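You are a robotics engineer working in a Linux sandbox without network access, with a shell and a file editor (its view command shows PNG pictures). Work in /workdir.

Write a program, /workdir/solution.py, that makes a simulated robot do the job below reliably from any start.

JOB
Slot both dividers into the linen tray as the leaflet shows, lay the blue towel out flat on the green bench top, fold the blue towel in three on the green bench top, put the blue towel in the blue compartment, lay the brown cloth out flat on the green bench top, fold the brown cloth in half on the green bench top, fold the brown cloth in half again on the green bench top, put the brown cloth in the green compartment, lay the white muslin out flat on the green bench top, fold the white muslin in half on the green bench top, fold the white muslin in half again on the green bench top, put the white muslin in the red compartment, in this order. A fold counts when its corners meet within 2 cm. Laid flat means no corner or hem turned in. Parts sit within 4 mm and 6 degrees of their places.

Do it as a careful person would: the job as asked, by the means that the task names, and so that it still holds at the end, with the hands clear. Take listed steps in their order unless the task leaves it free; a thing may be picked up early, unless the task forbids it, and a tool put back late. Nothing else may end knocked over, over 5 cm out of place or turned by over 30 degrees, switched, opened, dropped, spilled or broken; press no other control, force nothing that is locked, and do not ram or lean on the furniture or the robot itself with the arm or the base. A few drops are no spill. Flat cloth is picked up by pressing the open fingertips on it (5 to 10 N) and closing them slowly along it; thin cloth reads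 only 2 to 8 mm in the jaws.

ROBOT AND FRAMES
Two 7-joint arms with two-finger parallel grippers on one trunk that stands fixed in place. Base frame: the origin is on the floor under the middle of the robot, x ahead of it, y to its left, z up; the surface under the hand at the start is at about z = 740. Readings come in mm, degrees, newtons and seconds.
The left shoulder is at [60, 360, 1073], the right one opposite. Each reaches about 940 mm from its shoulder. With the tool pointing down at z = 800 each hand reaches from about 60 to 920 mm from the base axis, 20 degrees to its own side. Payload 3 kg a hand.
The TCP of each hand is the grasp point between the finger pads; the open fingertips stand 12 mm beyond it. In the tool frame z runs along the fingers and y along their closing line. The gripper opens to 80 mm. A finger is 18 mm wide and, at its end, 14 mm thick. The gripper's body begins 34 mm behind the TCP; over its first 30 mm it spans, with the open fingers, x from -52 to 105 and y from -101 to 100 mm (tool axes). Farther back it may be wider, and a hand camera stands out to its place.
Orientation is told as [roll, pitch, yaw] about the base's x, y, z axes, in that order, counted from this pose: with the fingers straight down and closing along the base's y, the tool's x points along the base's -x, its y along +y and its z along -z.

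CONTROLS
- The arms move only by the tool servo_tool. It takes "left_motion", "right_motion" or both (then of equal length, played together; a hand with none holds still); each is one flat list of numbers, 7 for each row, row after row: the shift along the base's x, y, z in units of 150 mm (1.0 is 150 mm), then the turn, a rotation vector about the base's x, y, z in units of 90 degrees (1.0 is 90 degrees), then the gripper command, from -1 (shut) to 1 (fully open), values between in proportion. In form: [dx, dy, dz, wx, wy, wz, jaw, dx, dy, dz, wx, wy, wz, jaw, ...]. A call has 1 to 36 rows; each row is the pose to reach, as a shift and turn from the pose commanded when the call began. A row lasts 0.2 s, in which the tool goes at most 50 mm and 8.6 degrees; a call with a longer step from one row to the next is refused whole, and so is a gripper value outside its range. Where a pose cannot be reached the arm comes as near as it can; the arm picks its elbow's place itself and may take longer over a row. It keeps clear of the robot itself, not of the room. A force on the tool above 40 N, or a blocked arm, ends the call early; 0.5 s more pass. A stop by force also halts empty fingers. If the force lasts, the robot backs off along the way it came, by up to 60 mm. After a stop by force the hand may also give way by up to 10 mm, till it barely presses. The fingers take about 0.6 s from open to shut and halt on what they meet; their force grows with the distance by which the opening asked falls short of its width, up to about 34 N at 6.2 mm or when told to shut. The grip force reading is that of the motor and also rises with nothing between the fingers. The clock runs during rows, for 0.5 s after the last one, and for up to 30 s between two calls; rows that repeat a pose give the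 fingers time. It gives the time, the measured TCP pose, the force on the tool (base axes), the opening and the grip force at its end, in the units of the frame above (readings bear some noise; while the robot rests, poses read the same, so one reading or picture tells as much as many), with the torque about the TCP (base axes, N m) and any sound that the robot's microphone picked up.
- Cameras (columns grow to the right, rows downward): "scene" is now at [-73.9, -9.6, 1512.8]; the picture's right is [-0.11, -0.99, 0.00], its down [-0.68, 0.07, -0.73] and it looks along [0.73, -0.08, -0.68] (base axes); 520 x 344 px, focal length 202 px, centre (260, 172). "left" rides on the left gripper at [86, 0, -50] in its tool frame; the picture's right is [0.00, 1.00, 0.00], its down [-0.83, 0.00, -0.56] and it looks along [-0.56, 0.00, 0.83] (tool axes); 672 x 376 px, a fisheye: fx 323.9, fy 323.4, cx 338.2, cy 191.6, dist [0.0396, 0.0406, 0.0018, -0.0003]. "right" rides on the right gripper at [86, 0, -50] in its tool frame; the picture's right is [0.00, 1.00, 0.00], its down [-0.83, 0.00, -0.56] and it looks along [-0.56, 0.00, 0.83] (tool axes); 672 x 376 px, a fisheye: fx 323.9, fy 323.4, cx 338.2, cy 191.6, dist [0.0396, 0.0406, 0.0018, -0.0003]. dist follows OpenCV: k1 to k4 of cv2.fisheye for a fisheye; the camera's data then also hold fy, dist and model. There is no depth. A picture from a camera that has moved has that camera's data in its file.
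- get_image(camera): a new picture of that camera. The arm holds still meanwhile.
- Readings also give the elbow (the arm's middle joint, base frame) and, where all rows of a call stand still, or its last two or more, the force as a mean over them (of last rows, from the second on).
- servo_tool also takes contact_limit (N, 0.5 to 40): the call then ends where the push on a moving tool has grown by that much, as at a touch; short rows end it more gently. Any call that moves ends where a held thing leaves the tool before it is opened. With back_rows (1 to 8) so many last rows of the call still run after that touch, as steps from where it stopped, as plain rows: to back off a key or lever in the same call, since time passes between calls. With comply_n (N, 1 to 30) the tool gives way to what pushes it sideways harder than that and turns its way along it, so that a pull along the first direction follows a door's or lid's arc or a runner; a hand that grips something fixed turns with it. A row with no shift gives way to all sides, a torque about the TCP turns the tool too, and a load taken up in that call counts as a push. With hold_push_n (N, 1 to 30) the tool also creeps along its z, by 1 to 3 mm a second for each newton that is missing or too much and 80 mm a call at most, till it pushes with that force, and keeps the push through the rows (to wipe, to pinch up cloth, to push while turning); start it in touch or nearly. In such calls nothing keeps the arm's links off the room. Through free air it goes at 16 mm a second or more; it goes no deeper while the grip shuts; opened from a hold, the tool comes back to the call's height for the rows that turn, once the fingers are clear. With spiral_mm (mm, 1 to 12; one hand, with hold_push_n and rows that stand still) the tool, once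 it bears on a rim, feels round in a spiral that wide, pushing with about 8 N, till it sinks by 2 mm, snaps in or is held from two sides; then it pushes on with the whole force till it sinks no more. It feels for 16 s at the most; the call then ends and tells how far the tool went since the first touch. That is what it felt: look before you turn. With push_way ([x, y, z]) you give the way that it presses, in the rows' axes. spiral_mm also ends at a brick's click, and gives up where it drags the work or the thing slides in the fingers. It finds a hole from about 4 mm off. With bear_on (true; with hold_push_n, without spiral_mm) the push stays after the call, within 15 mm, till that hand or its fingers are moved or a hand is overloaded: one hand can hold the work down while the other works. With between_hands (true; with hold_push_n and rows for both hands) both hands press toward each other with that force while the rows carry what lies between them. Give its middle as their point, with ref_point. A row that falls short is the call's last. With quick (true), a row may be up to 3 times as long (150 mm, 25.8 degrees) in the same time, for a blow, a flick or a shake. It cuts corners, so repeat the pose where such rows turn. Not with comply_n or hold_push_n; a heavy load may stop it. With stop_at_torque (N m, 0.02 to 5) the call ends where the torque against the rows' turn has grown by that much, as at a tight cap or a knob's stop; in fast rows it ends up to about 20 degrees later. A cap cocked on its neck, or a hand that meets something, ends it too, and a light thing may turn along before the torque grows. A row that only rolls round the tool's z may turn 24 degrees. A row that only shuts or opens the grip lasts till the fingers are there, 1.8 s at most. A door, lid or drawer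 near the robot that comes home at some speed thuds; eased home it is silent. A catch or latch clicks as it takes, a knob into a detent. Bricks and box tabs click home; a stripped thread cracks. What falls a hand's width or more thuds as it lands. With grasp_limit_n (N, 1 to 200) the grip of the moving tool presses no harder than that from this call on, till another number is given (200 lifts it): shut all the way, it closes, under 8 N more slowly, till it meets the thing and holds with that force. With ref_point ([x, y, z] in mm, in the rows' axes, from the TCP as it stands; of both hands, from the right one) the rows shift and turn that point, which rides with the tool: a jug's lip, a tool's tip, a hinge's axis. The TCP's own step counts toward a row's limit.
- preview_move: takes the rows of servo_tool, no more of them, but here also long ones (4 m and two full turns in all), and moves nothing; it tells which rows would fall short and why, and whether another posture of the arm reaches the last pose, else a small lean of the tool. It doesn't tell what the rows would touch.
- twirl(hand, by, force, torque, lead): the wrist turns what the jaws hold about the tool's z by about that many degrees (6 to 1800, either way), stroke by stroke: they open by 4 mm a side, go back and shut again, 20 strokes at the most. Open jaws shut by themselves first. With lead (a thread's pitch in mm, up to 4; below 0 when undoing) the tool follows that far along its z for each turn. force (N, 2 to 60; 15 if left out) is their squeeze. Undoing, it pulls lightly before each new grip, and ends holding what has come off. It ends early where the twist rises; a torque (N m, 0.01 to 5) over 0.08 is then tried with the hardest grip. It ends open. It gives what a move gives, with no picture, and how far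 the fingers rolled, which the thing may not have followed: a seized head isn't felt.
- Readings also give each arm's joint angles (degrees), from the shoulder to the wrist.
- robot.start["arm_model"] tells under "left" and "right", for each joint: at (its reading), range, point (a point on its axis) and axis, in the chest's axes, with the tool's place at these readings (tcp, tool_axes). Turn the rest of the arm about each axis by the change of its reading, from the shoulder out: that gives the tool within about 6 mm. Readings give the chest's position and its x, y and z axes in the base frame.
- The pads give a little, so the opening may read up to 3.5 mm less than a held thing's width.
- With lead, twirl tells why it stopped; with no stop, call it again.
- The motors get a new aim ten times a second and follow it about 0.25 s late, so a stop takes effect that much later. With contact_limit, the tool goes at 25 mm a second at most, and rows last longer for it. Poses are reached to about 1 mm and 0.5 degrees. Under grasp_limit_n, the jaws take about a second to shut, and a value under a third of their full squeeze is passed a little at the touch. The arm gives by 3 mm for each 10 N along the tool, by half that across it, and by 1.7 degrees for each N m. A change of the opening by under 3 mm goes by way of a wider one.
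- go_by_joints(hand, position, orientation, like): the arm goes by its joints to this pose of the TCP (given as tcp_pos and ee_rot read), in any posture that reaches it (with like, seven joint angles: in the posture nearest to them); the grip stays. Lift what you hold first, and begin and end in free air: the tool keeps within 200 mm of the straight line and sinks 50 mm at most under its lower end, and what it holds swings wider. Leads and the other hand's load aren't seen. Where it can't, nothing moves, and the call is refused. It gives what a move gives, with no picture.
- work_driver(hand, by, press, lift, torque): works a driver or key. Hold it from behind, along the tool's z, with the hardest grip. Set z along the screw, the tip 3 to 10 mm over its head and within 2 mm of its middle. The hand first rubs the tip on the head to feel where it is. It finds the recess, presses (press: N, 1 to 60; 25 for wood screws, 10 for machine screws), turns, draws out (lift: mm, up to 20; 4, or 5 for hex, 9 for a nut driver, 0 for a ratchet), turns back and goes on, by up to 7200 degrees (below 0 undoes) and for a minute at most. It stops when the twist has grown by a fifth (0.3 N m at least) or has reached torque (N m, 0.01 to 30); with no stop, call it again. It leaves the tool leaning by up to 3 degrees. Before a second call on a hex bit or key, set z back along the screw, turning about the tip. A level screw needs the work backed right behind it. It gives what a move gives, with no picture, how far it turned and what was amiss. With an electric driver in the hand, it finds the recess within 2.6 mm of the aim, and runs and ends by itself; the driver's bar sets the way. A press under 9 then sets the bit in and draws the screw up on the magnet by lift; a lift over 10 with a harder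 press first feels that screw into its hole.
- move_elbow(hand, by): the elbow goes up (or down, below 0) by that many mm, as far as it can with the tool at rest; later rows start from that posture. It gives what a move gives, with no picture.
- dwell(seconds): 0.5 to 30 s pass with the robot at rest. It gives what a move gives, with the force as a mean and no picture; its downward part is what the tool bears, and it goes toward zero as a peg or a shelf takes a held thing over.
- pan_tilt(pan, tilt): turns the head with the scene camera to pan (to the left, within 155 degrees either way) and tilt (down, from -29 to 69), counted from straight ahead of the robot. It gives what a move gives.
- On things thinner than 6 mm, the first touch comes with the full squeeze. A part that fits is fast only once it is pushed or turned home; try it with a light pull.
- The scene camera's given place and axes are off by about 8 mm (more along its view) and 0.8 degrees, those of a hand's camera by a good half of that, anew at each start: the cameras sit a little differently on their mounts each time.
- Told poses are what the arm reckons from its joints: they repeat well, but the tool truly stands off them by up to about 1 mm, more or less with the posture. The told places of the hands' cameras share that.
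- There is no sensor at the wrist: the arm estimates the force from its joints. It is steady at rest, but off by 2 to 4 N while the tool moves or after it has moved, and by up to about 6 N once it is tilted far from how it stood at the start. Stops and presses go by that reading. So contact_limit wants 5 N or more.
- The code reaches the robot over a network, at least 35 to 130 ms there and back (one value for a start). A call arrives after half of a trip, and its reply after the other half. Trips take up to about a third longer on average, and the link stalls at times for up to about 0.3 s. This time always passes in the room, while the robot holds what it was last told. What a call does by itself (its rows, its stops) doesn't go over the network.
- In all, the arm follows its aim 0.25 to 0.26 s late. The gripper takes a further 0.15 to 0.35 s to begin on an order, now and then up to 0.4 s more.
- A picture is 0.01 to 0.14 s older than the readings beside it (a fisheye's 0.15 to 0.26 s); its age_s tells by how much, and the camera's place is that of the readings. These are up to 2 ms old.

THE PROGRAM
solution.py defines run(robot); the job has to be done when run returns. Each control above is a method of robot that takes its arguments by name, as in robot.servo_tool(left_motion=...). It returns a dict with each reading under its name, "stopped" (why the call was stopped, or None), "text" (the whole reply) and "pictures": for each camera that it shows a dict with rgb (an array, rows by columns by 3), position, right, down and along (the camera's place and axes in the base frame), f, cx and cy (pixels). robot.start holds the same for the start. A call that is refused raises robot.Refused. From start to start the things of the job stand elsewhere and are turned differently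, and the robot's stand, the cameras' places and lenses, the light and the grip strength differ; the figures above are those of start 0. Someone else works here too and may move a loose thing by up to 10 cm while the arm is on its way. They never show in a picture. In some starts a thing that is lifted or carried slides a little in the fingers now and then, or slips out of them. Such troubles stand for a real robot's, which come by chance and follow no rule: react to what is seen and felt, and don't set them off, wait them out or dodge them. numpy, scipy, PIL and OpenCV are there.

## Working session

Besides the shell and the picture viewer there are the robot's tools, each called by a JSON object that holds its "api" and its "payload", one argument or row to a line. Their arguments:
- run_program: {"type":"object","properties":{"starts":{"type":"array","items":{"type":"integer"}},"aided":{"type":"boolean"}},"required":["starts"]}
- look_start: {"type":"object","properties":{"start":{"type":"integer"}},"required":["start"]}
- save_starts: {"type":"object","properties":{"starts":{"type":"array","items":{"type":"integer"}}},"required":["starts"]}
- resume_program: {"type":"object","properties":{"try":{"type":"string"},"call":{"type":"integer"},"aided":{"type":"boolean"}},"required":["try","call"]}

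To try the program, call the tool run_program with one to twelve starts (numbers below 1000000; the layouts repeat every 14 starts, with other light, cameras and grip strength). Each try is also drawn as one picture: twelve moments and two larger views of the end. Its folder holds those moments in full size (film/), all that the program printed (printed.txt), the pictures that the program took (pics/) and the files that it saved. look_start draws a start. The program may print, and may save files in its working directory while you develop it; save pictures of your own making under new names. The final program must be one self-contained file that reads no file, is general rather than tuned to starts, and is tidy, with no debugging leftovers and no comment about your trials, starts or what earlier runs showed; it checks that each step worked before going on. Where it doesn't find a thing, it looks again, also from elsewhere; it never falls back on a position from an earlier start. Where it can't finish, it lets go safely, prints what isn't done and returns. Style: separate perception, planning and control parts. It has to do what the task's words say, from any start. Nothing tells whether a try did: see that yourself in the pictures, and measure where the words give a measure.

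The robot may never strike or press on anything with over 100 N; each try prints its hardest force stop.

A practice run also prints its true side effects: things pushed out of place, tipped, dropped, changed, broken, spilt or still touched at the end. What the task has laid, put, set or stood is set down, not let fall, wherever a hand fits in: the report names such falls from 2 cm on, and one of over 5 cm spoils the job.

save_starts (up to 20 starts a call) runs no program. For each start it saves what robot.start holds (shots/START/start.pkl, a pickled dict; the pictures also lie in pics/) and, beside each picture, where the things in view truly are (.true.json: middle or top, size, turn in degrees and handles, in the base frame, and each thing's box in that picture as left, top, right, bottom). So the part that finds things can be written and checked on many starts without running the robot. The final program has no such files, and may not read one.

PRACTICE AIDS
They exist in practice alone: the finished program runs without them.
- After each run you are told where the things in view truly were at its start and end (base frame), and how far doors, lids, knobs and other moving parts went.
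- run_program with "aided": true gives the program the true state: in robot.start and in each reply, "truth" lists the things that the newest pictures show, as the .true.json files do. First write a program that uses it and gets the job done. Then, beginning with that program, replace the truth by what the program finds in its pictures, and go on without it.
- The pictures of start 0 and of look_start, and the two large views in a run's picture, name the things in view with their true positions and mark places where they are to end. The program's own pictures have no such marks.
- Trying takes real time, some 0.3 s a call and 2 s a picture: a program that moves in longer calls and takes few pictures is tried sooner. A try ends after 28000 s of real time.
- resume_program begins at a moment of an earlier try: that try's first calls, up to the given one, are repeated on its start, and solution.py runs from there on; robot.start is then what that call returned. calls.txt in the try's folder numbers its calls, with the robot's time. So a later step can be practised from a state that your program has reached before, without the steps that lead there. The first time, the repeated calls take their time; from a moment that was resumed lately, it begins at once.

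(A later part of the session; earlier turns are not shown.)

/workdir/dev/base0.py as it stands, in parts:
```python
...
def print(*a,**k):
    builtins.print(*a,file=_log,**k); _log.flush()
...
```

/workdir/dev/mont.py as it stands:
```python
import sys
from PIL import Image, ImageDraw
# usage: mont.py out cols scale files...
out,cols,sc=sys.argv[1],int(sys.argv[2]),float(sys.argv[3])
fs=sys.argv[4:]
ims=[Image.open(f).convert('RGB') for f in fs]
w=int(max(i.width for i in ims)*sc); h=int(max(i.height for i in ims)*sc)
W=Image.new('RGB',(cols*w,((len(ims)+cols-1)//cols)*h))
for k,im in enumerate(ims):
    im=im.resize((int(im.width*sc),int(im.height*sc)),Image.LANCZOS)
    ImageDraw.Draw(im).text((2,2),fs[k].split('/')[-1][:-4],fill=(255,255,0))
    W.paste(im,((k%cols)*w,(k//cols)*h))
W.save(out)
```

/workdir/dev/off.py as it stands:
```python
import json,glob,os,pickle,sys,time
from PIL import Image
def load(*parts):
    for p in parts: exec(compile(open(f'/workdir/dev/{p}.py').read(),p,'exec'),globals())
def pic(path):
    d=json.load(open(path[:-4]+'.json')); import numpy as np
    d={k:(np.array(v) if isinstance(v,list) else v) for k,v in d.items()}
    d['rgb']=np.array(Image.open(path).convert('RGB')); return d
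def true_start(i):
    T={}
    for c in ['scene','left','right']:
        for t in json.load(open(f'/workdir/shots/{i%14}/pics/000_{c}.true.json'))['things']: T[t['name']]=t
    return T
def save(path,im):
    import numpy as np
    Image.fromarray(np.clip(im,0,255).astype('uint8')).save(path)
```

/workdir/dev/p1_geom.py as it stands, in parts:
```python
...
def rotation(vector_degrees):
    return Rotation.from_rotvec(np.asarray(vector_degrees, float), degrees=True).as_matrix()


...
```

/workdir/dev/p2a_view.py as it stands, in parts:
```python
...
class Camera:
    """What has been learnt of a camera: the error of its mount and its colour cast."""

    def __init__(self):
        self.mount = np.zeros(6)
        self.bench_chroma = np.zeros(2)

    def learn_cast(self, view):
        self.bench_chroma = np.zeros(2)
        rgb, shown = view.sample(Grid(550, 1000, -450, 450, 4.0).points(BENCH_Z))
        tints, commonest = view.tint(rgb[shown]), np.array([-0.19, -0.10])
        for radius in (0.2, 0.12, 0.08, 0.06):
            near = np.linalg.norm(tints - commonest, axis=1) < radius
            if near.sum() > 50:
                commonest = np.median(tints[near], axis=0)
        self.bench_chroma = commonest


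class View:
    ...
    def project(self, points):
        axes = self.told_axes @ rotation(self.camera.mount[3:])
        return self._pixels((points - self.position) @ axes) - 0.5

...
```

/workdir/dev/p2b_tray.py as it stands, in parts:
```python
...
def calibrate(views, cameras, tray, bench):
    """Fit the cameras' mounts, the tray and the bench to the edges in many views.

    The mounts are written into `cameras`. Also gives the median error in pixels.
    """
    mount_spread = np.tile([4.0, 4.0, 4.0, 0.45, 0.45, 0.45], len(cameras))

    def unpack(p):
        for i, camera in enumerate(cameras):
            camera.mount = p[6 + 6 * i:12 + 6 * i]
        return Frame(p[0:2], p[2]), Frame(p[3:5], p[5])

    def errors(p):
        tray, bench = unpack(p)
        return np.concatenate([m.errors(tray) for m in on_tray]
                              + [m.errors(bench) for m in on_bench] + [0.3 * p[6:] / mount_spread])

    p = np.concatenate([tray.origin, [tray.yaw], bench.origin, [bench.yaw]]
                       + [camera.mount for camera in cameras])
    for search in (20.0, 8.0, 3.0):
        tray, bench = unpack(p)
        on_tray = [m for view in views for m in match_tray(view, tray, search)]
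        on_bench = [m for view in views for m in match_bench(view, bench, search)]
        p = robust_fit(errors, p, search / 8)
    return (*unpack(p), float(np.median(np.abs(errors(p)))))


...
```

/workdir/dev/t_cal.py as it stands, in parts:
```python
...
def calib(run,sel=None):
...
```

{"api": "run_program", "payload": {
  "starts": [0,1,8,12,13,5],
  "aided": true
}}

```text
start 0: the program ran to its end; ended at 55 s after 44 calls; force stops 0; side effects: none; picture: runs/009_start0/film.png
truly, at the start (base frame, mm): long divider middle [783.0, -336.0, 761.0], turned -92.0 degrees; short divider middle [917.0, -207.0, 761.0], turned 4.0 degrees; blue towel middle [682.0, -182.0, 758.0], its own corners [[754.0, -91.0, 752.0], [655.0, -137.0, 741.0], [665.0, -208.0, 794.0], [711.0, -249.0, 741.0]], 24% lying open; green bench top top [913.0, -195.0, 740.0], turned -90.0 degrees; blue compartment top [756.0, -666.0, 746.0], turned -90.0 degrees; brown cloth middle [751.0, 73.0, 757.0], its own corners [[823.0, 69.0, 741.0], [734.0, 164.0, 767.0], [641.0, 83.0, 741.0], [829.0, -28.0, 741.0]], 35% lying open; green compartment top [847.0, -483.0, 746.0], turned -90.0 degrees; white muslin middle [728.0, 319.0, 756.0], its own corners [[786.0, 326.0, 741.0], [716.0, 360.0, 741.0], [587.0, 330.0, 741.0], [787.0, 220.0, 741.0]], 38% lying open; red compartment top [664.0, -483.0, 746.0], turned -90.0 degrees; linen tray middle [756.0, -575.0, 760.0], turned -90.0 degrees; gift box left front ear middle [623.0, -359.0, 581.0], turned to -0.0 degrees (shut 90.0, open 0.0); gift box left side middle [623.0, -257.0, 581.0], turned to 0.0 degrees (shut 90.0, open 0.0)
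truly, at the end (base frame, mm): long divider middle [756.0, -574.0, 767.0], turned -90.0 degrees; short divider middle [757.0, -482.0, 767.0], turned 0.0 degrees; blue towel middle [682.0, -182.0, 758.0], its own corners [[754.0, -91.0, 752.0], [655.0, -137.0, 741.0], [665.0, -208.0, 794.0], [711.0, -249.0, 741.0]], 24% lying open; green bench top top [913.0, -195.0, 740.0], turned -90.0 degrees; blue compartment top [756.0, -666.0, 746.0], turned -90.0 degrees; brown cloth middle [751.0, 73.0, 757.0], its own corners [[823.0, 69.0, 741.0], [734.0, 164.0, 767.0], [641.0, 83.0, 741.0], [829.0, -28.0, 741.0]], 35% lying open; green compartment top [848.0, -483.0, 746.0], turned -90.0 degrees; white muslin middle [728.0, 319.0, 756.0], its own corners [[786.0, 326.0, 741.0], [716.0, 360.0, 741.0], [587.0, 330.0, 741.0], [787.0, 220.0, 741.0]], 38% lying open; red compartment top [665.0, -483.0, 746.0], turned -90.0 degrees; linen tray middle [756.0, -574.0, 760.0], turned -90.0 degrees
truly, parts that move: gift box left front ear turns from 90 (shut) to 0 (open) degrees: -0 at the start, -0 to -0 on the way, -0 at the end; gift box left side turns from 90 (shut) to 0 (open) degrees: 0 at the start, 0 to 0 on the way, 0 at the end; gift box left back ear turns from 90 (shut) to 0 (open) degrees: 0 at the start, 0 to 0 on the way, 0 at the end; gift box left lid wing turns from 90 (shut) to 0 (open) degrees: 0 at the start, 0 to 0 on the way, 0 at the end

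start 1: the program ran to its end; ended at 96 s after 47 calls; force stops 0; side effects: none; picture: runs/009_start1/film.png
truly, at the start (base frame, mm): long divider middle [767.0, -244.0, 761.0], turned -93.0 degrees; short divider middle [872.0, -72.0, 761.0], turned -10.0 degrees; blue towel middle [721.0, -78.0, 759.0], its own corners [[780.0, 25.0, 743.0], [694.0, -36.0, 741.0], [650.0, -92.0, 775.0], [830.0, -178.0, 741.0]], 29% lying open; blue compartment top [756.0, -566.0, 746.0], turned -90.0 degrees; brown cloth middle [740.0, 169.0, 757.0], its own corners [[821.0, 200.0, 741.0], [735.0, 267.0, 767.0], [635.0, 155.0, 741.0], [835.0, 87.0, 742.0]], 38% lying open; green compartment top [847.0, -383.0, 746.0], turned -90.0 degrees; white muslin middle [725.0, 428.0, 755.0], its own corners [[781.0, 446.0, 741.0], [722.0, 487.0, 752.0], [581.0, 422.0, 741.0], [795.0, 344.0, 741.0]], 37% lying open; red compartment top [664.0, -383.0, 746.0], turned -90.0 degrees; linen tray middle [756.0, -475.0, 760.0], turned -90.0 degrees; gift box left front ear middle [623.0, -259.0, 581.0], turned to -0.0 degrees (shut 90.0, open 0.0); gift box left lid wing middle [634.0, 46.0, 581.0], turned to 0.0 degrees (shut 90.0, open 0.0); gift box left side middle [623.0, -157.0, 581.0], turned to 0.0 degrees (shut 90.0, open 0.0)
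truly, at the end (base frame, mm): long divider middle [763.0, -471.0, 767.0], turned -90.0 degrees; short divider middle [762.0, -381.0, 767.0], turned 0.0 degrees; blue towel middle [723.0, -77.0, 757.0], its own corners [[780.0, 25.0, 743.0], [688.0, -33.0, 741.0], [652.0, -92.0, 774.0], [833.0, -186.0, 741.0]], 30% lying open; green bench top top [913.0, -95.0, 740.0], turned -90.0 degrees; blue compartment top [762.0, -562.0, 746.0], turned -90.0 degrees; brown cloth middle [740.0, 169.0, 757.0], its own corners [[821.0, 200.0, 741.0], [735.0, 267.0, 767.0], [635.0, 155.0, 741.0], [835.0, 87.0, 742.0]], 38% lying open; green compartment top [853.0, -379.0, 746.0], turned -90.0 degrees; white muslin middle [725.0, 428.0, 755.0], its own corners [[781.0, 446.0, 741.0], [722.0, 487.0, 752.0], [581.0, 422.0, 741.0], [795.0, 344.0, 741.0]], 37% lying open; red compartment top [670.0, -379.0, 746.0], turned -90.0 degrees; linen tray middle [762.0, -471.0, 760.0], turned -90.0 degrees
truly, parts that move: gift box left front ear turns from 90 (shut) to 0 (open) degrees: -0 at the start, -0 to -0 on the way, -0 at the end; gift box left lid wing turns from 90 (shut) to 0 (open) degrees: 0 at the start, 0 to 0 on the way, 0 at the end; gift box left side turns from 90 (shut) to 0 (open) degrees: 0 at the start, 0 to 0 on the way, 0 at the end; gift box left back ear turns from 90 (shut) to 0 (open) degrees: 0 at the start, 0 to 0 on the way, 0 at the end

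start 8: the program ran to its end; ended at 62 s after 37 calls; force stops 1, the hardest at 40 N; side effects: none; picture: runs/009_start8/film.png
truly, at the start (base frame, mm): long divider middle [761.0, -332.0, 761.0], turned -88.0 degrees; short divider middle [917.0, -175.0, 761.0], turned 28.0 degrees; blue towel middle [694.0, -177.0, 758.0], its own corners [[747.0, -75.0, 741.0], [673.0, -130.0, 741.0], [632.0, -197.0, 789.0], [798.0, -273.0, 741.0]], 28% lying open; green bench top top [913.0, -195.0, 740.0], turned -90.0 degrees; blue compartment top [756.0, -666.0, 746.0], turned -90.0 degrees; brown cloth middle [776.0, 62.0, 757.0], its own corners [[840.0, 96.0, 741.0], [747.0, 164.0, 768.0], [677.0, 61.0, 745.0], [831.0, -22.0, 741.0]], 34% lying open; green compartment top [847.0, -483.0, 746.0], turned -90.0 degrees; white muslin middle [748.0, 314.0, 758.0], its own corners [[812.0, 323.0, 741.0], [754.0, 369.0, 742.0], [640.0, 316.0, 742.0], [814.0, 223.0, 741.0]], 30% lying open; red compartment top [664.0, -483.0, 746.0], turned -90.0 degrees
truly, at the end (base frame, mm): long divider middle [758.0, -570.0, 767.0], turned -90.0 degrees; short divider middle [917.0, -175.0, 761.0], turned 28.0 degrees; blue towel middle [694.0, -177.0, 758.0], its own corners [[747.0, -75.0, 741.0], [673.0, -130.0, 741.0], [632.0, -197.0, 789.0], [798.0, -273.0, 741.0]], 28% lying open; green bench top top [913.0, -195.0, 740.0], turned -90.0 degrees; brown cloth middle [776.0, 62.0, 757.0], its own corners [[840.0, 96.0, 741.0], [747.0, 164.0, 768.0], [677.0, 61.0, 745.0], [831.0, -22.0, 741.0]], 34% lying open; green compartment top [849.0, -479.0, 746.0], turned -90.0 degrees; white muslin middle [748.0, 314.0, 758.0], its own corners [[812.0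, 323.0, 741.0], [754.0, 369.0, 742.0], [640.0, 316.0, 742.0], [814.0, 223.0, 741.0]], 30% lying open; red compartment top [666.0, -479.0, 746.0], turned -90.0 degrees; tray leaflet middle [1127.0, -320.0, 873.0], turned -89.0 degrees; gift box left back ear middle [624.0, -155.0, 581.0], turned to 0.0 degrees (shut 90.0, open 0.0); gift box left side middle [623.0, -257.0, 581.0], turned to 0.0 degrees (shut 90.0, open 0.0); gift box left lid wing middle [634.0, -54.0, 581.0], turned to 0.0 degrees (shut 90.0, open 0.0); gift box left front ear middle [623.0, -359.0, 581.0], turned to -0.0 degrees (shut 90.0, open 0.0); linen tray middle [758.0, -570.0, 760.0], turned -90.0 degrees
truly, parts that move: gift box left front ear turns from 90 (shut) to 0 (open) degrees: -0 at the start, -0 to -0 on the way, -0 at the end; gift box left side turns from 90 (shut) to 0 (open) degrees: 0 at the start, 0 to 0 on the way, 0 at the end; gift box left back ear turns from 90 (shut) to 0 (open) degrees: 0 at the start, 0 to 0 on the way, 0 at the end; gift box left lid wing turns from 90 (shut) to 0 (open) degrees: 0 at the start, 0 to 0 on the way, 0 at the end
solution.py", line 831, in main
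    DividerWork(p,d).run()
    ~~~~~~~~~~~~~~~~~~~~^^
  File "solution.py", line 787, in run
    self.insert(self.take(self.find()))
                ~~~~~~~~~^^^^^^^^^^^^^
  File "solution.py", line 761, in take
    self.arms.go({"right": [grasp]}, GENTLE, settle=1)
    ~~~~~~~~~~~~^^^^^^^^^^^^^^^^^^^^^^^^^^^^^^^^^^^^^^
  File "solution.py", line 647, in go
    raise Setback(stopped)
<run_path>.Setback: stopped in row 4 (right hand): the force on the tool passed its limit at 40 N (the readings are from after the stop); the commanded pose is now the measured one

start 12: the program ran to its end; ended at 55 s after 44 calls; force stops 0; side effects: none; picture: runs/009_start12/film.png
truly, at the start (base frame, mm): long divider middle [807.0, -381.0, 761.0], turned -91.0 degrees; short divider middle [849.0, -270.0, 761.0], turned -26.0 degrees; blue towel middle [694.0, -227.0, 758.0], its own corners [[747.0, -125.0, 741.0], [673.0, -180.0, 741.0], [632.0, -247.0, 789.0], [798.0, -323.0, 741.0]], 28% lying open; blue compartment top [756.0, -716.0, 746.0], turned -90.0 degrees; brown cloth middle [752.0, 8.0, 756.0], its own corners [[818.0, 45.0, 741.0], [727.0, 67.0, 776.0], [666.0, 28.0, 746.0], [854.0, -69.0, 741.0]], 33% lying open; green compartment top [847.0, -533.0, 746.0], turned -90.0 degrees; white muslin middle [714.0, 237.0, 755.0], its own corners [[792.0, 259.0, 741.0], [724.0, 297.0, 749.0], [572.0, 251.0, 741.0], [772.0, 122.0, 741.0]], 40% lying open; red compartment top [664.0, -533.0, 746.0], turned -90.0 degrees
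truly, at the end (base frame, mm): long divider middle [758.0, -625.0, 767.0], turned -90.0 degrees; short divider middle [758.0, -534.0, 767.0], turned 0.0 degrees; blue towel middle [694.0, -227.0, 758.0], its own corners [[747.0, -125.0, 741.0], [673.0, -180.0, 741.0], [632.0, -247.0, 789.0], [798.0, -323.0, 741.0]], 28% lying open; green bench top top [913.0, -245.0, 740.0], turned -90.0 degrees; blue compartment top [757.0, -716.0, 746.0], turned -90.0 degrees; brown cloth middle [752.0, 8.0, 756.0], its own corners [[818.0, 45.0, 741.0], [727.0, 67.0, 776.0], [666.0, 28.0, 746.0], [854.0, -69.0, 741.0]], 33% lying open; green compartment top [849.0, -534.0, 746.0], turned -90.0 degrees; white muslin middle [714.0, 237.0, 755.0], its own corners [[792.0, 259.0, 741.0], [724.0, 297.0, 749.0], [572.0, 251.0, 741.0], [772.0, 122.0, 741.0]], 40% lying open; red compartment top [666.0, -533.0, 746.0], turned -90.0 degrees; linen tray middle [757.0, -625.0, 760.0], turned -90.0 degrees
truly, parts that move: gift box left front ear turns from 90 (shut) to 0 (open) degrees: -0 at the start, -0 to -0 on the way, -0 at the end; gift box left side turns from 90 (shut) to 0 (open) degrees: 0 at the start, 0 to 0 on the way, 0 at the end; gift box left back ear turns from 90 (shut) to 0 (open) degrees: 0 at the start, 0 to 0 on the way, 0 at the end; gift box left lid wing turns from 90 (shut) to 0 (open) degrees: 0 at the start, 0 to 0 on the way, 0 at the end

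start 13: the program ran to its end; ended at 45 s after 36 calls; force stops 1, the hardest at 40 N; side effects: blue towel is still touched; picture: runs/009_start13/film.png
truly, at the start (base frame, mm): long divider middle [759.0, -340.0, 761.0], turned -85.0 degrees; short divider middle [911.0, -213.0, 761.0], turned -35.0 degrees; blue towel middle [726.0, -179.0, 758.0], its own corners [[792.0, -81.0, 741.0], [708.0, -140.0, 741.0], [675.0, -220.0, 782.0], [823.0, -264.0, 741.0]], 27% lying open; green bench top top [913.0, -195.0, 740.0], turned -90.0 degrees; blue compartment top [756.0, -666.0, 746.0], turned -90.0 degrees; brown cloth middle [828.0, 57.0, 759.0], its own corners [[885.0, 78.0, 741.0], [799.0, 153.0, 768.0], [730.0, 59.0, 741.0], [874.0, -14.0, 742.0]], 31% lying open; green compartment top [847.0, -483.0, 746.0], turned -90.0 degrees; white muslin middle [729.0, 310.0, 756.0], its own corners [[788.0, 328.0, 741.0], [724.0, 387.0, 741.0], [583.0, 308.0, 742.0], [798.0, 219.0, 741.0]], 38% lying open; red compartment top [664.0, -483.0, 746.0], turned -90.0 degrees; linen tray middle [756.0, -575.0, 760.0], turned -90.0 degrees
truly, at the end (base frame, mm): long divider middle [755.0, -577.0, 767.0], turned -90.0 degrees; short divider middle [911.0, -213.0, 761.0], turned -35.0 degrees; blue towel middle [731.0, -180.0, 756.0], its own corners [[802.0, -82.0, 741.0], [712.0, -133.0, 741.0], [676.0, -220.0, 780.0], [825.0, -267.0, 741.0]], 28% lying open; green bench top top [913.0, -195.0, 740.0], turned -90.0 degrees; brown cloth middle [828.0, 57.0, 759.0], its own corners [[885.0, 78.0, 741.0], [799.0, 153.0, 768.0], [730.0, 59.0, 741.0], [874.0, -14.0, 742.0]], 31% lying open; green compartment top [847.0, -485.0, 746.0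], turned -90.0 degrees; white muslin middle [729.0, 310.0, 756.0], its own corners [[788.0, 328.0, 741.0], [724.0, 387.0, 741.0], [583.0, 308.0, 742.0], [798.0, 219.0, 741.0]], 38% lying open; red compartment top [664.0, -485.0, 746.0], turned -90.0 degrees; tray leaflet middle [1117.0, -285.0, 873.0], turned -79.0 degrees; gift box left side middle [623.0, -257.0, 581.0], turned to 0.0 degrees (shut 90.0, open 0.0); gift box left back ear middle [624.0, -155.0, 581.0], turned to 0.0 degrees (shut 90.0, open 0.0); gift box left lid wing middle [634.0, -54.0, 581.0], turned to 0.0 degrees (shut 90.0, open 0.0); gift box left front ear middle [623.0, -359.0, 581.0], turned to -0.0 degrees (shut 90.0, open 0.0); linen tray middle [755.0, -576.0, 760.0], turned -90.0 degrees
truly, parts that move: gift box left front ear turns from 90 (shut) to 0 (open) degrees: -0 at the start, -0 to -0 on the way, -0 at the end; gift box left side turns from 90 (shut) to 0 (open) degrees: 0 at the start, 0 to 0 on the way, 0 at the end; gift box left back ear turns from 90 (shut) to 0 (open) degrees: 0 at the start, 0 to 0 on the way, 0 at the end; gift box left lid wing turns from 90 (shut) to 0 (open) degrees: 0 at the start, 0 to 0 on the way, 0 at the end
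solution.py", line 831, in main
    DividerWork(p,d).run()
    ~~~~~~~~~~~~~~~~~~~~^^
  File "solution.py", line 787, in run
    self.insert(self.take(self.find()))
                ~~~~~~~~~^^^^^^^^^^^^^
  File "solution.py", line 761, in take
    self.arms.go({"right": [grasp]}, GENTLE, settle=1)
    ~~~~~~~~~~~~^^^^^^^^^^^^^^^^^^^^^^^^^^^^^^^^^^^^^^
  File "solution.py", line 647, in go
    raise Setback(stopped)
<run_path>.Setback: stopped in row 4 (right hand): the force on the tool passed its limit at 40 N (the readings are from after the stop); the commanded pose is now the measured one

start 5: the program ran to its end; ended at 25 s after 23 calls; force stops 0; side effects: long divider is still touched; picture: runs/009_start5/film.png
truly, at the start (base frame, mm): long divider middle [745.0, -336.0, 761.0], turned -88.0 degrees; short divider middle [897.0, -150.0, 761.0], turned -10.0 degrees; blue towel middle [713.0, -184.0, 758.0], its own corners [[783.0, -79.0, 741.0], [674.0, -122.0, 741.0], [659.0, -182.0, 783.0], [770.0, -229.0, 741.0]], 26% lying open; green bench top top [913.0, -195.0, 740.0], turned -90.0 degrees; blue compartment top [756.0, -666.0, 746.0], turned -90.0 degrees; brown cloth middle [768.0, 59.0, 756.0], its own corners [[838.0, 99.0, 741.0], [757.0, 159.0, 766.0], [649.0, 34.0, 741.0], [869.0, -18.0, 742.0]], 36% lying open; green compartment top [847.0, -483.0, 746.0], turned -90.0 degrees; white muslin middle [714.0, 287.0, 755.0], its own corners [[792.0, 309.0, 741.0], [724.0, 347.0, 749.0], [572.0, 301.0, 741.0], [772.0, 172.0, 741.0]], 40% lying open; red compartment top [664.0, -483.0, 746.0], turned -90.0 degrees
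truly, at the end (base frame, mm): long divider middle [745.0, -335.0, 761.0], turned -88.0 degrees; short divider middle [897.0, -150.0, 761.0], turned -10.0 degrees; blue towel middle [713.0, -184.0, 758.0], its own corners [[783.0, -79.0, 741.0], [674.0, -122.0, 741.0], [659.0, -182.0, 783.0], [770.0, -229.0, 741.0]], 26% lying open; green bench top top [913.0, -195.0, 740.0], turned -90.0 degrees; blue compartment top [756.0, -666.0, 746.0], turned -90.0 degrees; brown cloth middle [768.0, 59.0, 756.0], its own corners [[838.0, 99.0, 741.0], [757.0, 159.0, 766.0], [649.0, 34.0, 741.0], [869.0, -18.0, 742.0]], 36% lying open; green compartment top [847.0, -483.0, 746.0], turned -90.0 degrees; white muslin middle [714.0, 287.0, 755.0], its own corners [[792.0, 309.0, 741.0], [724.0, 347.0, 749.0], [572.0, 301.0, 741.0], [772.0, 172.0, 741.0]], 40% lying open; red compartment top [664.0, -483.0, 746.0], turned -90.0 degrees; gift box left front ear middle [623.0, -359.0, 581.0], turned to -0.0 degrees (shut 90.0, open 0.0); linen tray middle [756.0, -575.0, 760.0], turned -90.0 degrees; gift box left side middle [623.0, -257.0, 581.0], turned to 0.0 degrees (shut 90.0, open 0.0); gift box left back ear middle [624.0, -155.0, 581.0], turned to 0.0 degrees (shut 90.0, open 0.0); tray leaflet middle [1124.0, -280.0, 873.0], turned -76.0 degrees; gift box left lid wing middle [634.0, -54.0, 581.0], turned to 0.0 degrees (shut 90.0, open 0.0)
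truly, parts that move: gift box left front ear turns from 90 (shut) to 0 (open) degrees: -0 at the start, -0 to -0 on the way, -0 at the end; gift box left side turns from 90 (shut) to 0 (open) degrees: 0 at the start, 0 to 0 on the way, 0 at the end; gift box left back ear turns from 90 (shut) to 0 (open) degrees: 0 at the start, 0 to 0 on the way, 0 at the end; gift box left lid wing turns from 90 (shut) to 0 (open) degrees: 0 at the start, 0 to 0 on the way, 0 at the end
Traceback (most recent call last):
  File "solution.py", line 823, in run
    try: main(Spy(robot))
         ~~~~^^^^^^^^^^^^
  File "solution.py", line 831, in main
    DividerWork(p,d).run()
    ~~~~~~~~~~~~~~~~~~~~^^
  File "solution.py", line 787, in run
    self.insert(self.take(self.find()))
                ~~~~~~~~~^^^^^^^^^^^^^
  File "solution.py", line 764, in take
    raise Setback("the fingers missed the divider")
<run_path>.Setback: the fingers missed the divider
```

```bash
cd /workdir; for s in 0 1 8 13 5; do echo "== $s"; grep -v '^   \.' runs/009_start$s/log.txt | cut -c1-330 | grep -v '^ ' ; done; tail -22 runs/009_start5/log.txt | grep '^   \.' | cut -c1-200;  grep '^   \.' runs/009_start8/log.txt | tail -16 | cut -c1-220; grep '^   \.' runs/009_start13/log.txt | tail -3 | cut -c1-220
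```

```text
== 0
[ 13    13s w   37] survey Frame(origin=array([ 756.3, -574.4]), yaw=np.float64(-0.11246653168016654)) Frame(origin=array([539.8, 392.4]), yaw=np.float64(0.045930366018360896)) 0.22322540092053478 [array([-2.7,  4.6,  0.5,  0. ,  0.6, -0. ]), array([ 4.9,  4. , -1.1, -0.2, -0.2,  0. ])]
[ 16    17s w   45] tray Frame(origin=array([ 756. , -573.8]), yaw=np.float64(-0.06792334100429465))
[ 18    18s w   50] rough Frame(origin=array([ 783.5, -336. ]), yaw=np.float64(-2.0))
[ 20    20s w   55] fine Frame(origin=array([ 783. , -334.8]), yaw=np.float64(-2.041313634101372)) {'centre': [783.0, -336.0, 761.0], 'yaw': -92.0, 'tilt': 0}
[ 26    31s w   80] sunk [-0.   0.1 -0.3]
[ 30    35s w   89] tray Frame(origin=array([ 755.5, -573.7]), yaw=np.float64(-0.13713160965550644))
[ 32    37s w   94] rough Frame(origin=array([ 917., -195.]), yaw=np.float64(-90.0))
[ 34    39s w   98] fine Frame(origin=array([ 917.5, -207.2]), yaw=np.float64(-86.53049515986788)) {'centre': [917.0, -207.0, 761.0], 'yaw': 4.0, 'tilt': 0}
[ 40    51s w  126] sunk [0.8 0.6 0.4]
[ 44    55s w  136] tray Frame(origin=array([ 755.6, -573.4]), yaw=np.float64(-0.13055713541600483))
[ 44    55s w  136] [{'centre': [756.0, -574.0, 767.0], 'yaw': -90.0, 'tilt': 0}, {'centre': [757.0, -482.0, 767.0], 'yaw': 0.0, 'tilt': 0}] {'centre': [756.0, -574.0, 760.0], 'yaw': -90.0, 'tilt': 0}
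[ 44    55s w  136] END
== 1
[ 13    12s w   37] survey Frame(origin=array([ 755.4, -474. ]), yaw=np.float64(-0.07101645000974327)) Frame(origin=array([539.6, 491.3]), yaw=np.float64(-0.004455602674729852)) 0.1499649748206622 [array([-2.7, -1.3,  0.5, -0.1, -0. , -0.4]), array([ 5.9, -2.9, -3.1, -0.6,  0.2,  0.3])]
[ 16    16s w   45] tray Frame(origin=array([ 755.7, -473.7]), yaw=np.float64(-0.025022419470185363))
[ 18    18s w   51] rough Frame(origin=array([ 773., -243.]), yaw=np.float64(-2.0))
[ 20    20s w   56] fine Frame(origin=array([ 765.3, -243.2]), yaw=np.float64(-2.54619203848685)) {'centre': [767.0, -244.0, 761.0], 'yaw': -93.0, 'tilt': 0}
[ 26    31s w   79] sunk [ 1.2  0.4 18.6]
[ 27    51s w  142] spiral [ 2.9  6.8 -1.1] t: 50.8
left_tcp_pos: [630.4, 330.0, 1080.9]
left_ee_rot: [0.2, 13.9, -0.2]
left_ft_force: [0.5, 0.6, 0.3]
left_mean force: [-0.03, 0.35, 0.39]
left_wrist_torque: [-0.11, -0.09, 0.04]
left_grip_width: 80.1
left_finger_force: 0.1
left_joint angles: [-0.3, 12.3, 3.5, 98.8, -0.3, 82.8, 3.0]
left_elbow:
[ 31    56s w  155] tray Frame(origin=array([ 757.9, -466.2]), yaw=np.float64(0.2014582146384416))
[ 33    58s w  160] rough Frame(origin=array([871. , -66.5]), yaw=np.float64(80.0))
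[ 35    60s w  165] fine Frame(origin=array([870.5, -70.9]), yaw=np.float64(80.24657671709012)) {'centre': [872.0, -72.0, 761.0], 'yaw': -10.0, 'tilt': 0}
[ 41    72s w  207] sunk [ 0.8 -0.2  7.3]
[ 42    90s w  266] spiral [ 5.2 -3.1  7.3] t: 89.7
left_tcp_pos: [630.1, 330.3, 1080.8]
left_ee_rot: [0.2, 13.9, -0.2]
left_ft_force: [0.0, -0.5, 0.6]
left_mean force: [0.39, -0.37, 0.65]
left_wrist_torque: [0.25, -0.18, 0.02]
left_grip_width: 80.1
left_finger_force: 0.1
left_joint angles: [-0.3, 12.3, 3.5, 98.9, -0.3, 82.8, 3.0]
left_elbow:
[ 43    91s w  271] sunk [ 4.6 -3.2  7.1]
[ 47    96s w  286] tray Frame(origin=array([ 760.9, -469.7]), yaw=np.float64(-0.08975210206141261))
[ 47    96s w  286] [{'centre': [763.0, -471.0, 767.0], 'yaw': -90.0, 'tilt': 0}, {'centre': [762.0, -381.0, 767.0], 'yaw': 0.0, 'tilt': 0}] {'centre': [762.0, -471.0, 760.0], 'yaw': -90.0, 'tilt': 0}
[ 47    96s w  286] END
== 8
[ 13    12s w   37] survey Frame(origin=array([ 756.6, -577.9]), yaw=np.float64(0.027565964234605243)) Frame(origin=array([539.1, 392.7]), yaw=np.float64(0.09991720489164548)) 0.17726548681855883 [array([ 1.1, -7.1, -1.7,  0.1, -0.2, -0.3]), array([-3.9, -3.8,  4.3, -0.5, -0.1, -0.2])]
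[ 16    16s w   46] tray Frame(origin=array([ 756.4, -577. ]), yaw=np.float64(0.062428067237136314))
[ 18    18s w   52] rough Frame(origin=array([ 786.5, -333. ]), yaw=np.float64(2.0))
[ 20    20s w   57] fine Frame(origin=array([ 761.5, -334.3]), yaw=np.float64(1.8904138366271335)) {'centre': [761.0, -332.0, 761.0], 'yaw': -88.0, 'tilt': 0}
[ 26    31s w   87] sunk [-0.3 -0.  18.1]
[ 27    50s w  154] spiral [ 2.2  6.3 -0.8] t: 49.7
left_tcp_pos: [631.3, 330.1, 1080.4]
left_ee_rot: [0.2, 13.8, 0.3]
left_ft_force: [-0.7, -0.4, -1.0]
left_mean force: [-0.98, -0.02, -0.71]
left_wrist_torque: [-0.24, -0.26, 0.16]
left_grip_width: 80.0
left_finger_force: 0.0
left_joint angles: [1.0, 12.4, 2.0, 98.8, 0.2, 82.7, 3.2]
left_elbo
[ 31    54s w  164] tray Frame(origin=array([ 758.4, -572.3]), yaw=np.float64(0.06625706950800085))
[ 33    56s w  170] rough Frame(origin=array([ 915., -174.]), yaw=np.float64(-66.0))
[ 35    58s w  175] fine Frame(origin=array([ 918.2, -175.2]), yaw=np.float64(-62.40440753540697)) {'centre': [917.0, -175.0, 761.0], 'yaw': 28.0, 'tilt': 0}
[ 37    62s w  182] Traceback (most recent call last):
<run_path>.Setback: stopped in row 4 (right hand): the force on the tool passed its limit at 40 N (the readings are from after the stop); the commanded pose is now the measured one

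[ 37    62s w  182] END
== 13
[ 13    12s w   37] survey Frame(origin=array([ 756.5, -576.3]), yaw=np.float64(-0.009527256750572893)) Frame(origin=array([540.5, 394.5]), yaw=np.float64(0.002243381894718227)) 0.17601506960455218 [array([ 2.9, -4. , -2.3, -0.6, -0.1, -0.1]), array([-4.3, -6. , 13.3,  0.2, -0.1,  0.3])]
[ 16    17s w   47] tray Frame(origin=array([ 755.6, -576.7]), yaw=np.float64(-0.07393073103709018))
[ 18    18s w   52] rough Frame(origin=array([ 788.8, -339.8]), yaw=np.float64(4.0))
[ 20    20s w   57] fine Frame(origin=array([ 758.9, -341.8]), yaw=np.float64(4.605506025836605)) {'centre': [759.0, -340.0, 761.0], 'yaw': -85.0, 'tilt': 0}
[ 26    32s w   83] sunk [-0.5 -0.1 -1.2]
[ 30    36s w   93] tray Frame(origin=array([ 755.5, -578.1]), yaw=np.float64(-0.09871844498804291))
[ 32    38s w   98] rough Frame(origin=array([ 914., -207.]), yaw=np.float64(54.0))
[ 34    39s w  102] fine Frame(origin=array([ 910.8, -214.3]), yaw=np.float64(55.263318153276465)) {'centre': [911.0, -213.0, 761.0], 'yaw': -35.0, 'tilt': 0}
[ 36    44s w  115] Traceback (most recent call last):
<run_path>.Setback: stopped in row 4 (right hand): the force on the tool passed its limit at 40 N (the readings are from after the stop); the commanded pose is now the measured one

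[ 36    44s w  115] END
== 5
[ 13    12s w   38] survey Frame(origin=array([ 756.5, -573.6]), yaw=np.float64(0.041278716797092635)) Frame(origin=array([539.2, 392.8]), yaw=np.float64(0.07559199456001627)) 0.13028607063600167 [array([ 2.7,  0.6, -1.9, -0.3,  0.3,  0.6]), array([ 2.8, -3. ,  0.5, -0.2, -0.1, -0.1])]
[ 16    16s w   49] tray Frame(origin=array([ 756. , -572.7]), yaw=np.float64(0.001139928037252536))
[ 18    18s w   54] rough Frame(origin=array([ 762.1, -334.1]), yaw=np.float64(2.0))
[ 20    20s w   59] fine Frame(origin=array([ 734.5, -334.4]), yaw=np.float64(1.645314001731145)) {'centre': [745.0, -336.0, 761.0], 'yaw': -88.0, 'tilt': 0}
[ 23    25s w   66] Traceback (most recent call last):
<run_path>.Setback: the fingers missed the divider

[ 23    25s w   66] END
   .  17   18.1 5 {'quick': True} r[ 804.4 -342.8 1004.6][   0.   29. -180.] F[ 1. -1.  1.] w80.0 g0 
   .  19   20.1 4 {'quick': True} r[ 711.7 -334.3 1004.7][   0.   29. -180.] F[ 0. -2.  1.] w80.0 g0 
   .  21   22.3 5 {'quick': True} r[ 759.9 -333.5  830.7][  -0.   -0. -179.] F[0. 0. 1.] w43.9 g0 
   .  22   23.7 4  r[ 761.3 -334.2  771.1][  -0.   -0. -178.] F[0. 1. 1.] w43.9 g0 
   .  23   24.9 1  r[ 761.1 -334.1  771.4][  -0.   -0. -178.] F[1. 1. 1.] w21.4 g37 
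   .  17   18.0 5 {'quick': True} r[ 805.  -346.2 1004.9][  0.  29. 180.] F[-0. -0. -2.] w80.0 g0 
   .  19   19.8 3 {'quick': True} r[ 734.9 -334.  1003.9][  0.  29. 180.] F[ 0. -0. -1.] w80.0 g0 
   .  21   22.0 5 {'quick': True} r[ 788.  -333.2  831.8][  -0.   -0. -178.] F[-1.  0. -0.] w44.0 g0 
   .  22   23.4 4  r[ 787.3 -332.7  771. ][  -0.   -0. -178.] F[-1. -0. -1.] w44.0 g0 
   .  23   25.1 1  r[ 787.4 -332.7  771.3][   0.   -0. -178.] F[-1.  0. -2.] w9.8 g28 
   .  24   27.5 9  r[ 782.4 -578.   832.5][   0.   -0. -180.] F[-0.  1. -3.] w9.8 g28 
   .  25   28.5 2  r[ 782.9 -576.8  821.1][  -0.    0. -180.] F[-1.  1. -2.] w9.8 g28 
   .  26   30.6 5 {'contact_limit': 8} r[ 782.1 -577.   795.1][  -0.    0. -180.] F[-2.  1. -2.] w9.8 g28 STOP stopped in row 4 (right hand): the force on the tool changed by as much as was asked; the commanded pose now 
   .  27   49.7 4 {'hold_push_n': 12, 'spiral_mm': 5} r[ 784.6 -570.7  776.2][ -0.   0. 180.] F[-5. -0.  7.] w9.8 g28 
   .  28   51.8 1  r[ 784.3 -570.7  776.1][ -0.   0. 180.] F[-1.  0. -1.] w39.7 g0 
   .  29   52.8 2  r[ 785.  -571.7  832.8][ -0.   0. 180.] F[-1.  1. -1.] w39.7 g0 
   .  30   54.5 5 {'quick': True} r[ 705.  -576.4 1005.4][   0.   29. -180.] F[-0.  0. -1.] w79.7 g0 
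   .  32   56.2 5 {'quick': True} r[ 807.2 -341.9 1005.1][  0.  29. 180.] F[-1.  1. -1.] w79.7 g0 
   .  34   58.1 4 {'quick': True} r[ 863.8 -174.  1004.2][  -0.   29. -180.] F[-0.  1. -0.] w79.7 g0 
   .  36   60.9 8 {'quick': True} r[ 883.8 -194.   824.3][-32.  -0. 118.] F[-1.  0. -1.] w63.7 g0 
   .  37   62.4 4  r[ 910.1 -178.2  775.1][-32.  -0. 118.] F[-1. -0.  1.] w63.8 g0 STOP stopped in row 4 (right hand): the force on the tool passed its limit at 40 N (the readings are from after the
   .  33   39.4 4 {'quick': True} r[ 862.5 -208.  1003.7][ -0.  29. 180.] F[-2.  2. -3.] w79.6 g0 
   .  35   43.0 12 {'quick': True} r[ 875.7 -189.2  822. ][-38.  -0.  55.] F[-1.  2. -4.] w63.6 g0 
   .  36   44.5 4  r[ 901.9 -209.6  777.4][-37.   0.  55.] F[-1.  2. -2.] w63.6 g0 STOP stopped in row 4 (right hand): the force on the tool passed its limit at 40 N (the readings are from after the
```

```bash
cd /workdir; python3 dev/mont.py v/m.png 3 0.8 runs/009_start5/pics/018_right.png runs/009_start5/pics/020_right.png runs/009_start1/pics/020_right.png runs/009_start8/pics/018_right.png runs/009_start0/pics/034_right.png runs/009_start0/pics/044_right.png; ls runs/009_start0/pics | grep png | tr '\n' ' '
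```

```text
000_left.png 000_right.png 000_scene.png 002_left.png 003_right.png 005_left.png 006_right.png 010_left.png 011_right.png 013_left.png 014_right.png 018_right.png 021_right.png 023_right.png 035_right.png 038_right.png 040_right.png 053_right.png Traceback (most recent call last):
  File "/workdir/dev/mont.py", line 6, in <module>
    ims=[Image.open(f).convert('RGB') for f in fs]
         ~~~~~~~~~~^^^
    fp = builtins.open(filename, "rb")
FileNotFoundError: [Errno 2] No such file or directory: 'runs/009_start0/pics/034_right.png'
```

View /workdir/v/m.png

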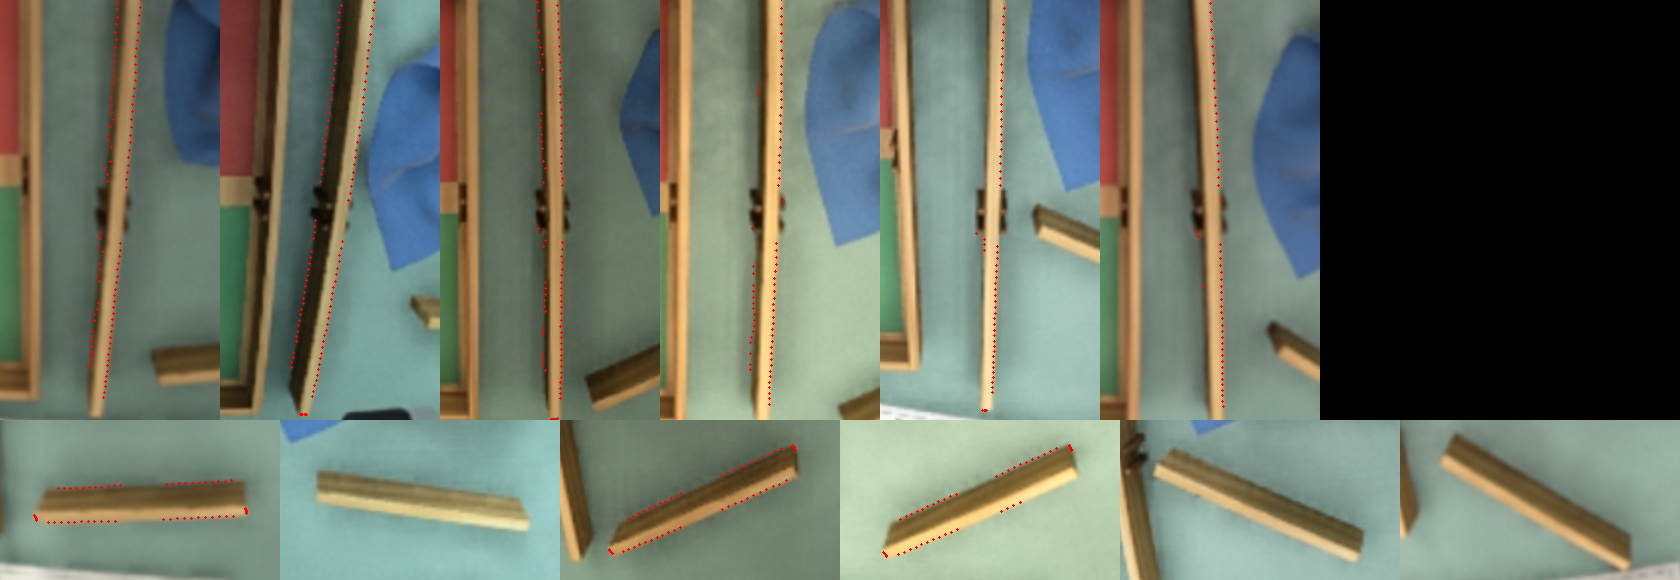

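```bash
cd /workdir; f(){ ls runs/009_start$1/pics/*_right.png | sed -n "$2p"; }; python3 dev/mont.py v/m.png 3 0.8 $(f 5 7) $(f 5 8) $(f 1 8) $(f 8 7) $(f 0 11) $(f 0 12); head -30 runs/009_start0/calls.txt | cut -c1-100
```

```text
1 1.7 s servo_tool
2 1.7 s get_image
3 1.8 s get_image
4 4.0 s servo_tool
5 4.1 s get_image
6 4.1 s get_image
7 7.6 s servo_tool
8 9.5 s servo_tool
9 9.6 s get_image
10 9.6 s get_image
11 12.6 s servo_tool
12 12.6 s get_image
13 12.7 s get_image
14 15.3 s servo_tool
15 16.9 s servo_tool
16 16.9 s get_image
17 18.5 s servo_tool
18 18.5 s get_image
19 20.3 s servo_tool
20 20.3 s get_image
21 22.5 s servo_tool
22 23.9 s servo_tool
23 25.2 s servo_tool
24 27.6 s servo_tool
25 28.5 s servo_tool
26 31.3 s servo_tool
27 32.5 s servo_tool
28 33.4 s servo_tool
29 35.1 s servo_tool
30 35.1 s get_image
```

View /workdir/v/m.png

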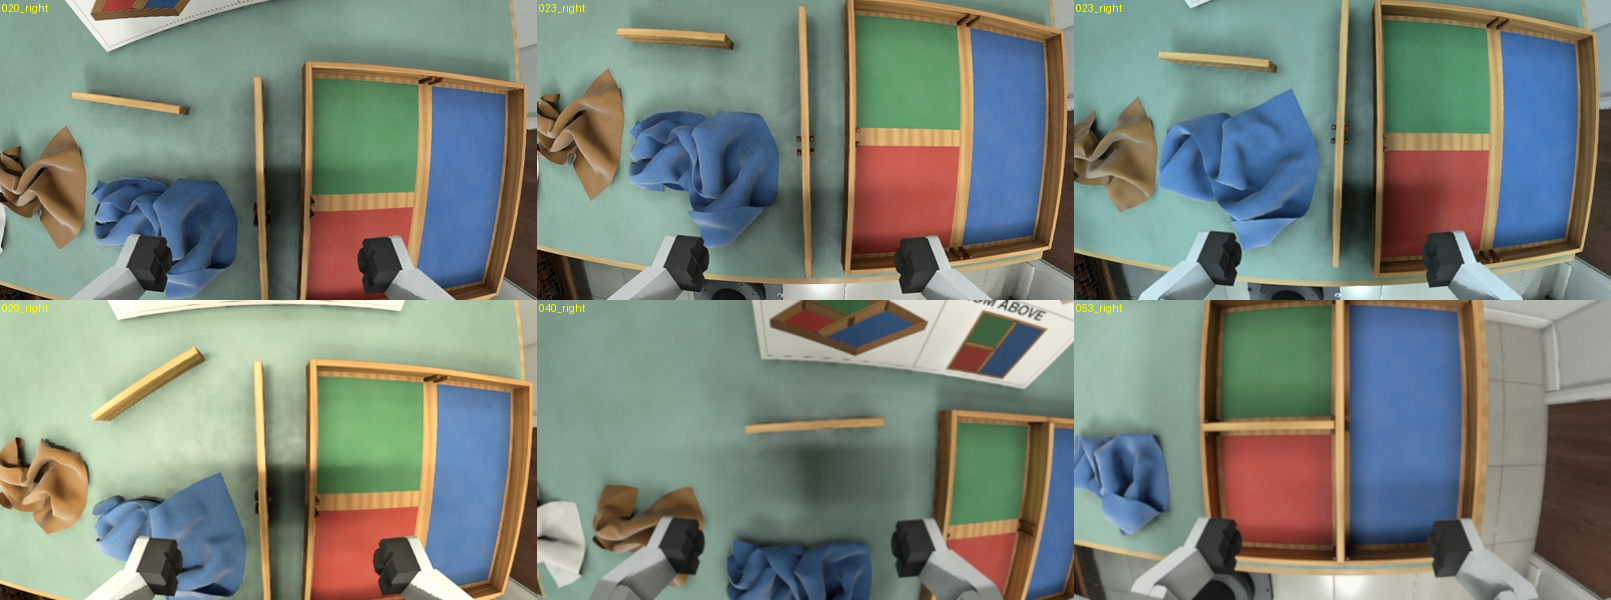

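```bash
cd /workdir; python3 - <<'EOF'
s=open('dev/p2a_view.py').read()
s=s.replace('''    """What has been learnt of a camera: the error of its mount and its colour cast."""

    def __init__(self):
        self.mount = np.zeros(6)
''','''    """What has been learnt of a camera: the errors of its told pose, and its colour cast.

    `mount` holds a shift and a turn in the camera's axes, then the arm's tilt about x and y.
    """
    MOUNT_SPREAD = (4.0, 4.0, 4.0, 0.45, 0.45, 0.45, 0.3, 0.3)

    def __init__(self):
        self.mount = np.zeros(8)
''')
s=s.replace('''        axes = self.told_axes @ rotation(self.camera.mount[3:])
''','''        mount = self.camera.mount
        axes = rotation([*mount[6:], 0.0]) @ self.told_axes @ rotation(mount[3:6])
''')
open('dev/p2a_view.py','w').write(s)
s=open('dev/p2b_tray.py').read()
s=s.replace("np.tile([4.0, 4.0, 4.0, 0.45, 0.45, 0.45], len(cameras))","np.tile(Camera.MOUNT_SPREAD, len(cameras))")
s=s.replace("""        for i, camera in enumerate(cameras):
            camera.mount = p[6 + 6 * i:12 + 6 * i]
""","""        for camera, mount in zip(cameras, np.split(p[6:], len(cameras))):
            camera.mount = mount
""")
open('dev/p2b_tray.py','w').write(s)
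EOF
cat > dev/t_cal3.py <<'EOF'
exec(open('/workdir/dev/t_cal.py').read().split("if __name__")[0])
for i in (0,1,3,8,12,13):
  for sel in (dict(left=[0,2,4],right=[0,1,3,4]),dict(left=[0,2,3,4],right=[0,1,3,4,6,7])):
    cams,V,t,b,(tray,bench,e),dt=calib(f'runs/008_start{i}',sel)
    T=true_start(i); tc=np.array([755.5,T['red compartment']['top'][1]-91.5])
    print(i,'| tray',tray.origin-tc,'%.2f'%tray.yaw,'bench',bench.origin,'%.2f e%.2f %.0fs'%(bench.yaw,e,dt),cams['left'].mount,cams['right'].mount)
EOF
python3 dev/t_cal3.py
```

```text
0 | tray [0.97 0.18] -0.16 bench [540.96 394.79] -0.02 e0.14 1s [-1.37  1.95 -0.18 -0.21  0.46 -0.1   0.29 -0.13] [ 5.17  4.08 -1.2  -0.21 -0.3   0.03  0.04 -0.03]
0 | tray [0.6  0.23] -0.14 bench [540.34 394.75] -0.00 e0.19 1s [-1.11  1.95 -0.35 -0.21  0.44 -0.14  0.3  -0.06] [ 5.04  3.82 -0.93 -0.25 -0.28  0.02  0.04  0.03]
1 | tray [0.22 0.75] 0.01 bench [539.1  495.97] 0.04 e0.15 1s [-0.1  -3.14 -1.75 -0.37 -0.29 -0.56  0.4  -0.08] [ 5.38 -2.47 -2.96 -0.6   0.26  0.24 -0.   -0.06]
1 | tray [0.25 0.75] -0.04 bench [539.93 496.46] -0.00 e0.15 1s [-0.41 -3.02 -1.77 -0.36 -0.3  -0.5   0.43 -0.16] [ 5.33 -2.3  -3.06 -0.57  0.26  0.29  0.   -0.07]
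3 | tray [1.51 0.01] -0.05 bench [541.08 391.85] 0.01 e0.11 1s [ 3.98  3.57  2.93  0.28 -0.16 -0.07 -0.02 -0.26] [ 2.61 -4.98 -7.21 -0.48 -0.36  0.18 -0.02  0.  ]
3 | tray [ 1.33 -0.38] -0.17 bench [541.85 392.15] -0.04 e0.15 1s [ 2.86  6.74  1.93  0.64 -0.06  0.05 -0.08 -0.4 ] [ 2.7  -6.14 -7.17 -0.63 -0.38  0.28 -0.05  0.02]
8 | tray [ 1.65 -2.14] -0.01 bench [540.85 390.  ] 0.03 e0.16 1s [ 0.37 -5.17  0.1   0.39 -0.17 -0.15 -0.27 -0.18] [-3.51 -3.53  4.13 -0.5  -0.17 -0.13  0.18 -0.12]
8 | tray [ 1.49 -2.23] -0.07 bench [541.19 391.09] 0.01 e0.16 1s [-0.46 -2.85 -1.42  0.63 -0.09 -0.02 -0.26 -0.31] [-3.6  -3.98  4.21 -0.56 -0.16 -0.07  0.18 -0.1 ]
12 | tray [ 2.06 -0.26] -0.08 bench [541.54 342.07] 0.01 e0.12 1s [-2.24 -0.65 15.02 -0.14 -0.11  0.14 -0.12 -0.34] [ 2.41  0.03 -0.73 -0.24 -0.03  0.29 -0.   -0.03]
12 | tray [ 2.33 -0.05] -0.02 bench [540.94 342.25] 0.05 e0.15 1s [-2.26  0.17 14.38 -0.04 -0.08  0.1  -0.13 -0.32] [ 2.25  0.54 -0.88 -0.17 -0.01  0.25  0.01 -0.05]
13 | tray [ 0.19 -2.32] -0.05 bench [540.24 393.57] -0.03 e0.18 1s [ 2.4  -1.83 -2.61 -0.35 -0.03 -0.08 -0.13  0.01] [-4.27 -6.75 13.31  0.08 -0.16  0.28 -0.06  0.13]
13 | tray [ 0.09 -1.98] -0.04 bench [540.14 393.59] -0.03 e0.19 1s [ 1.86 -0.76 -2.65 -0.24  0.03 -0.08 -0.17  0.03] [-4.54 -6.43 13.48  0.12 -0.13  0.3  -0.03  0.14]
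```

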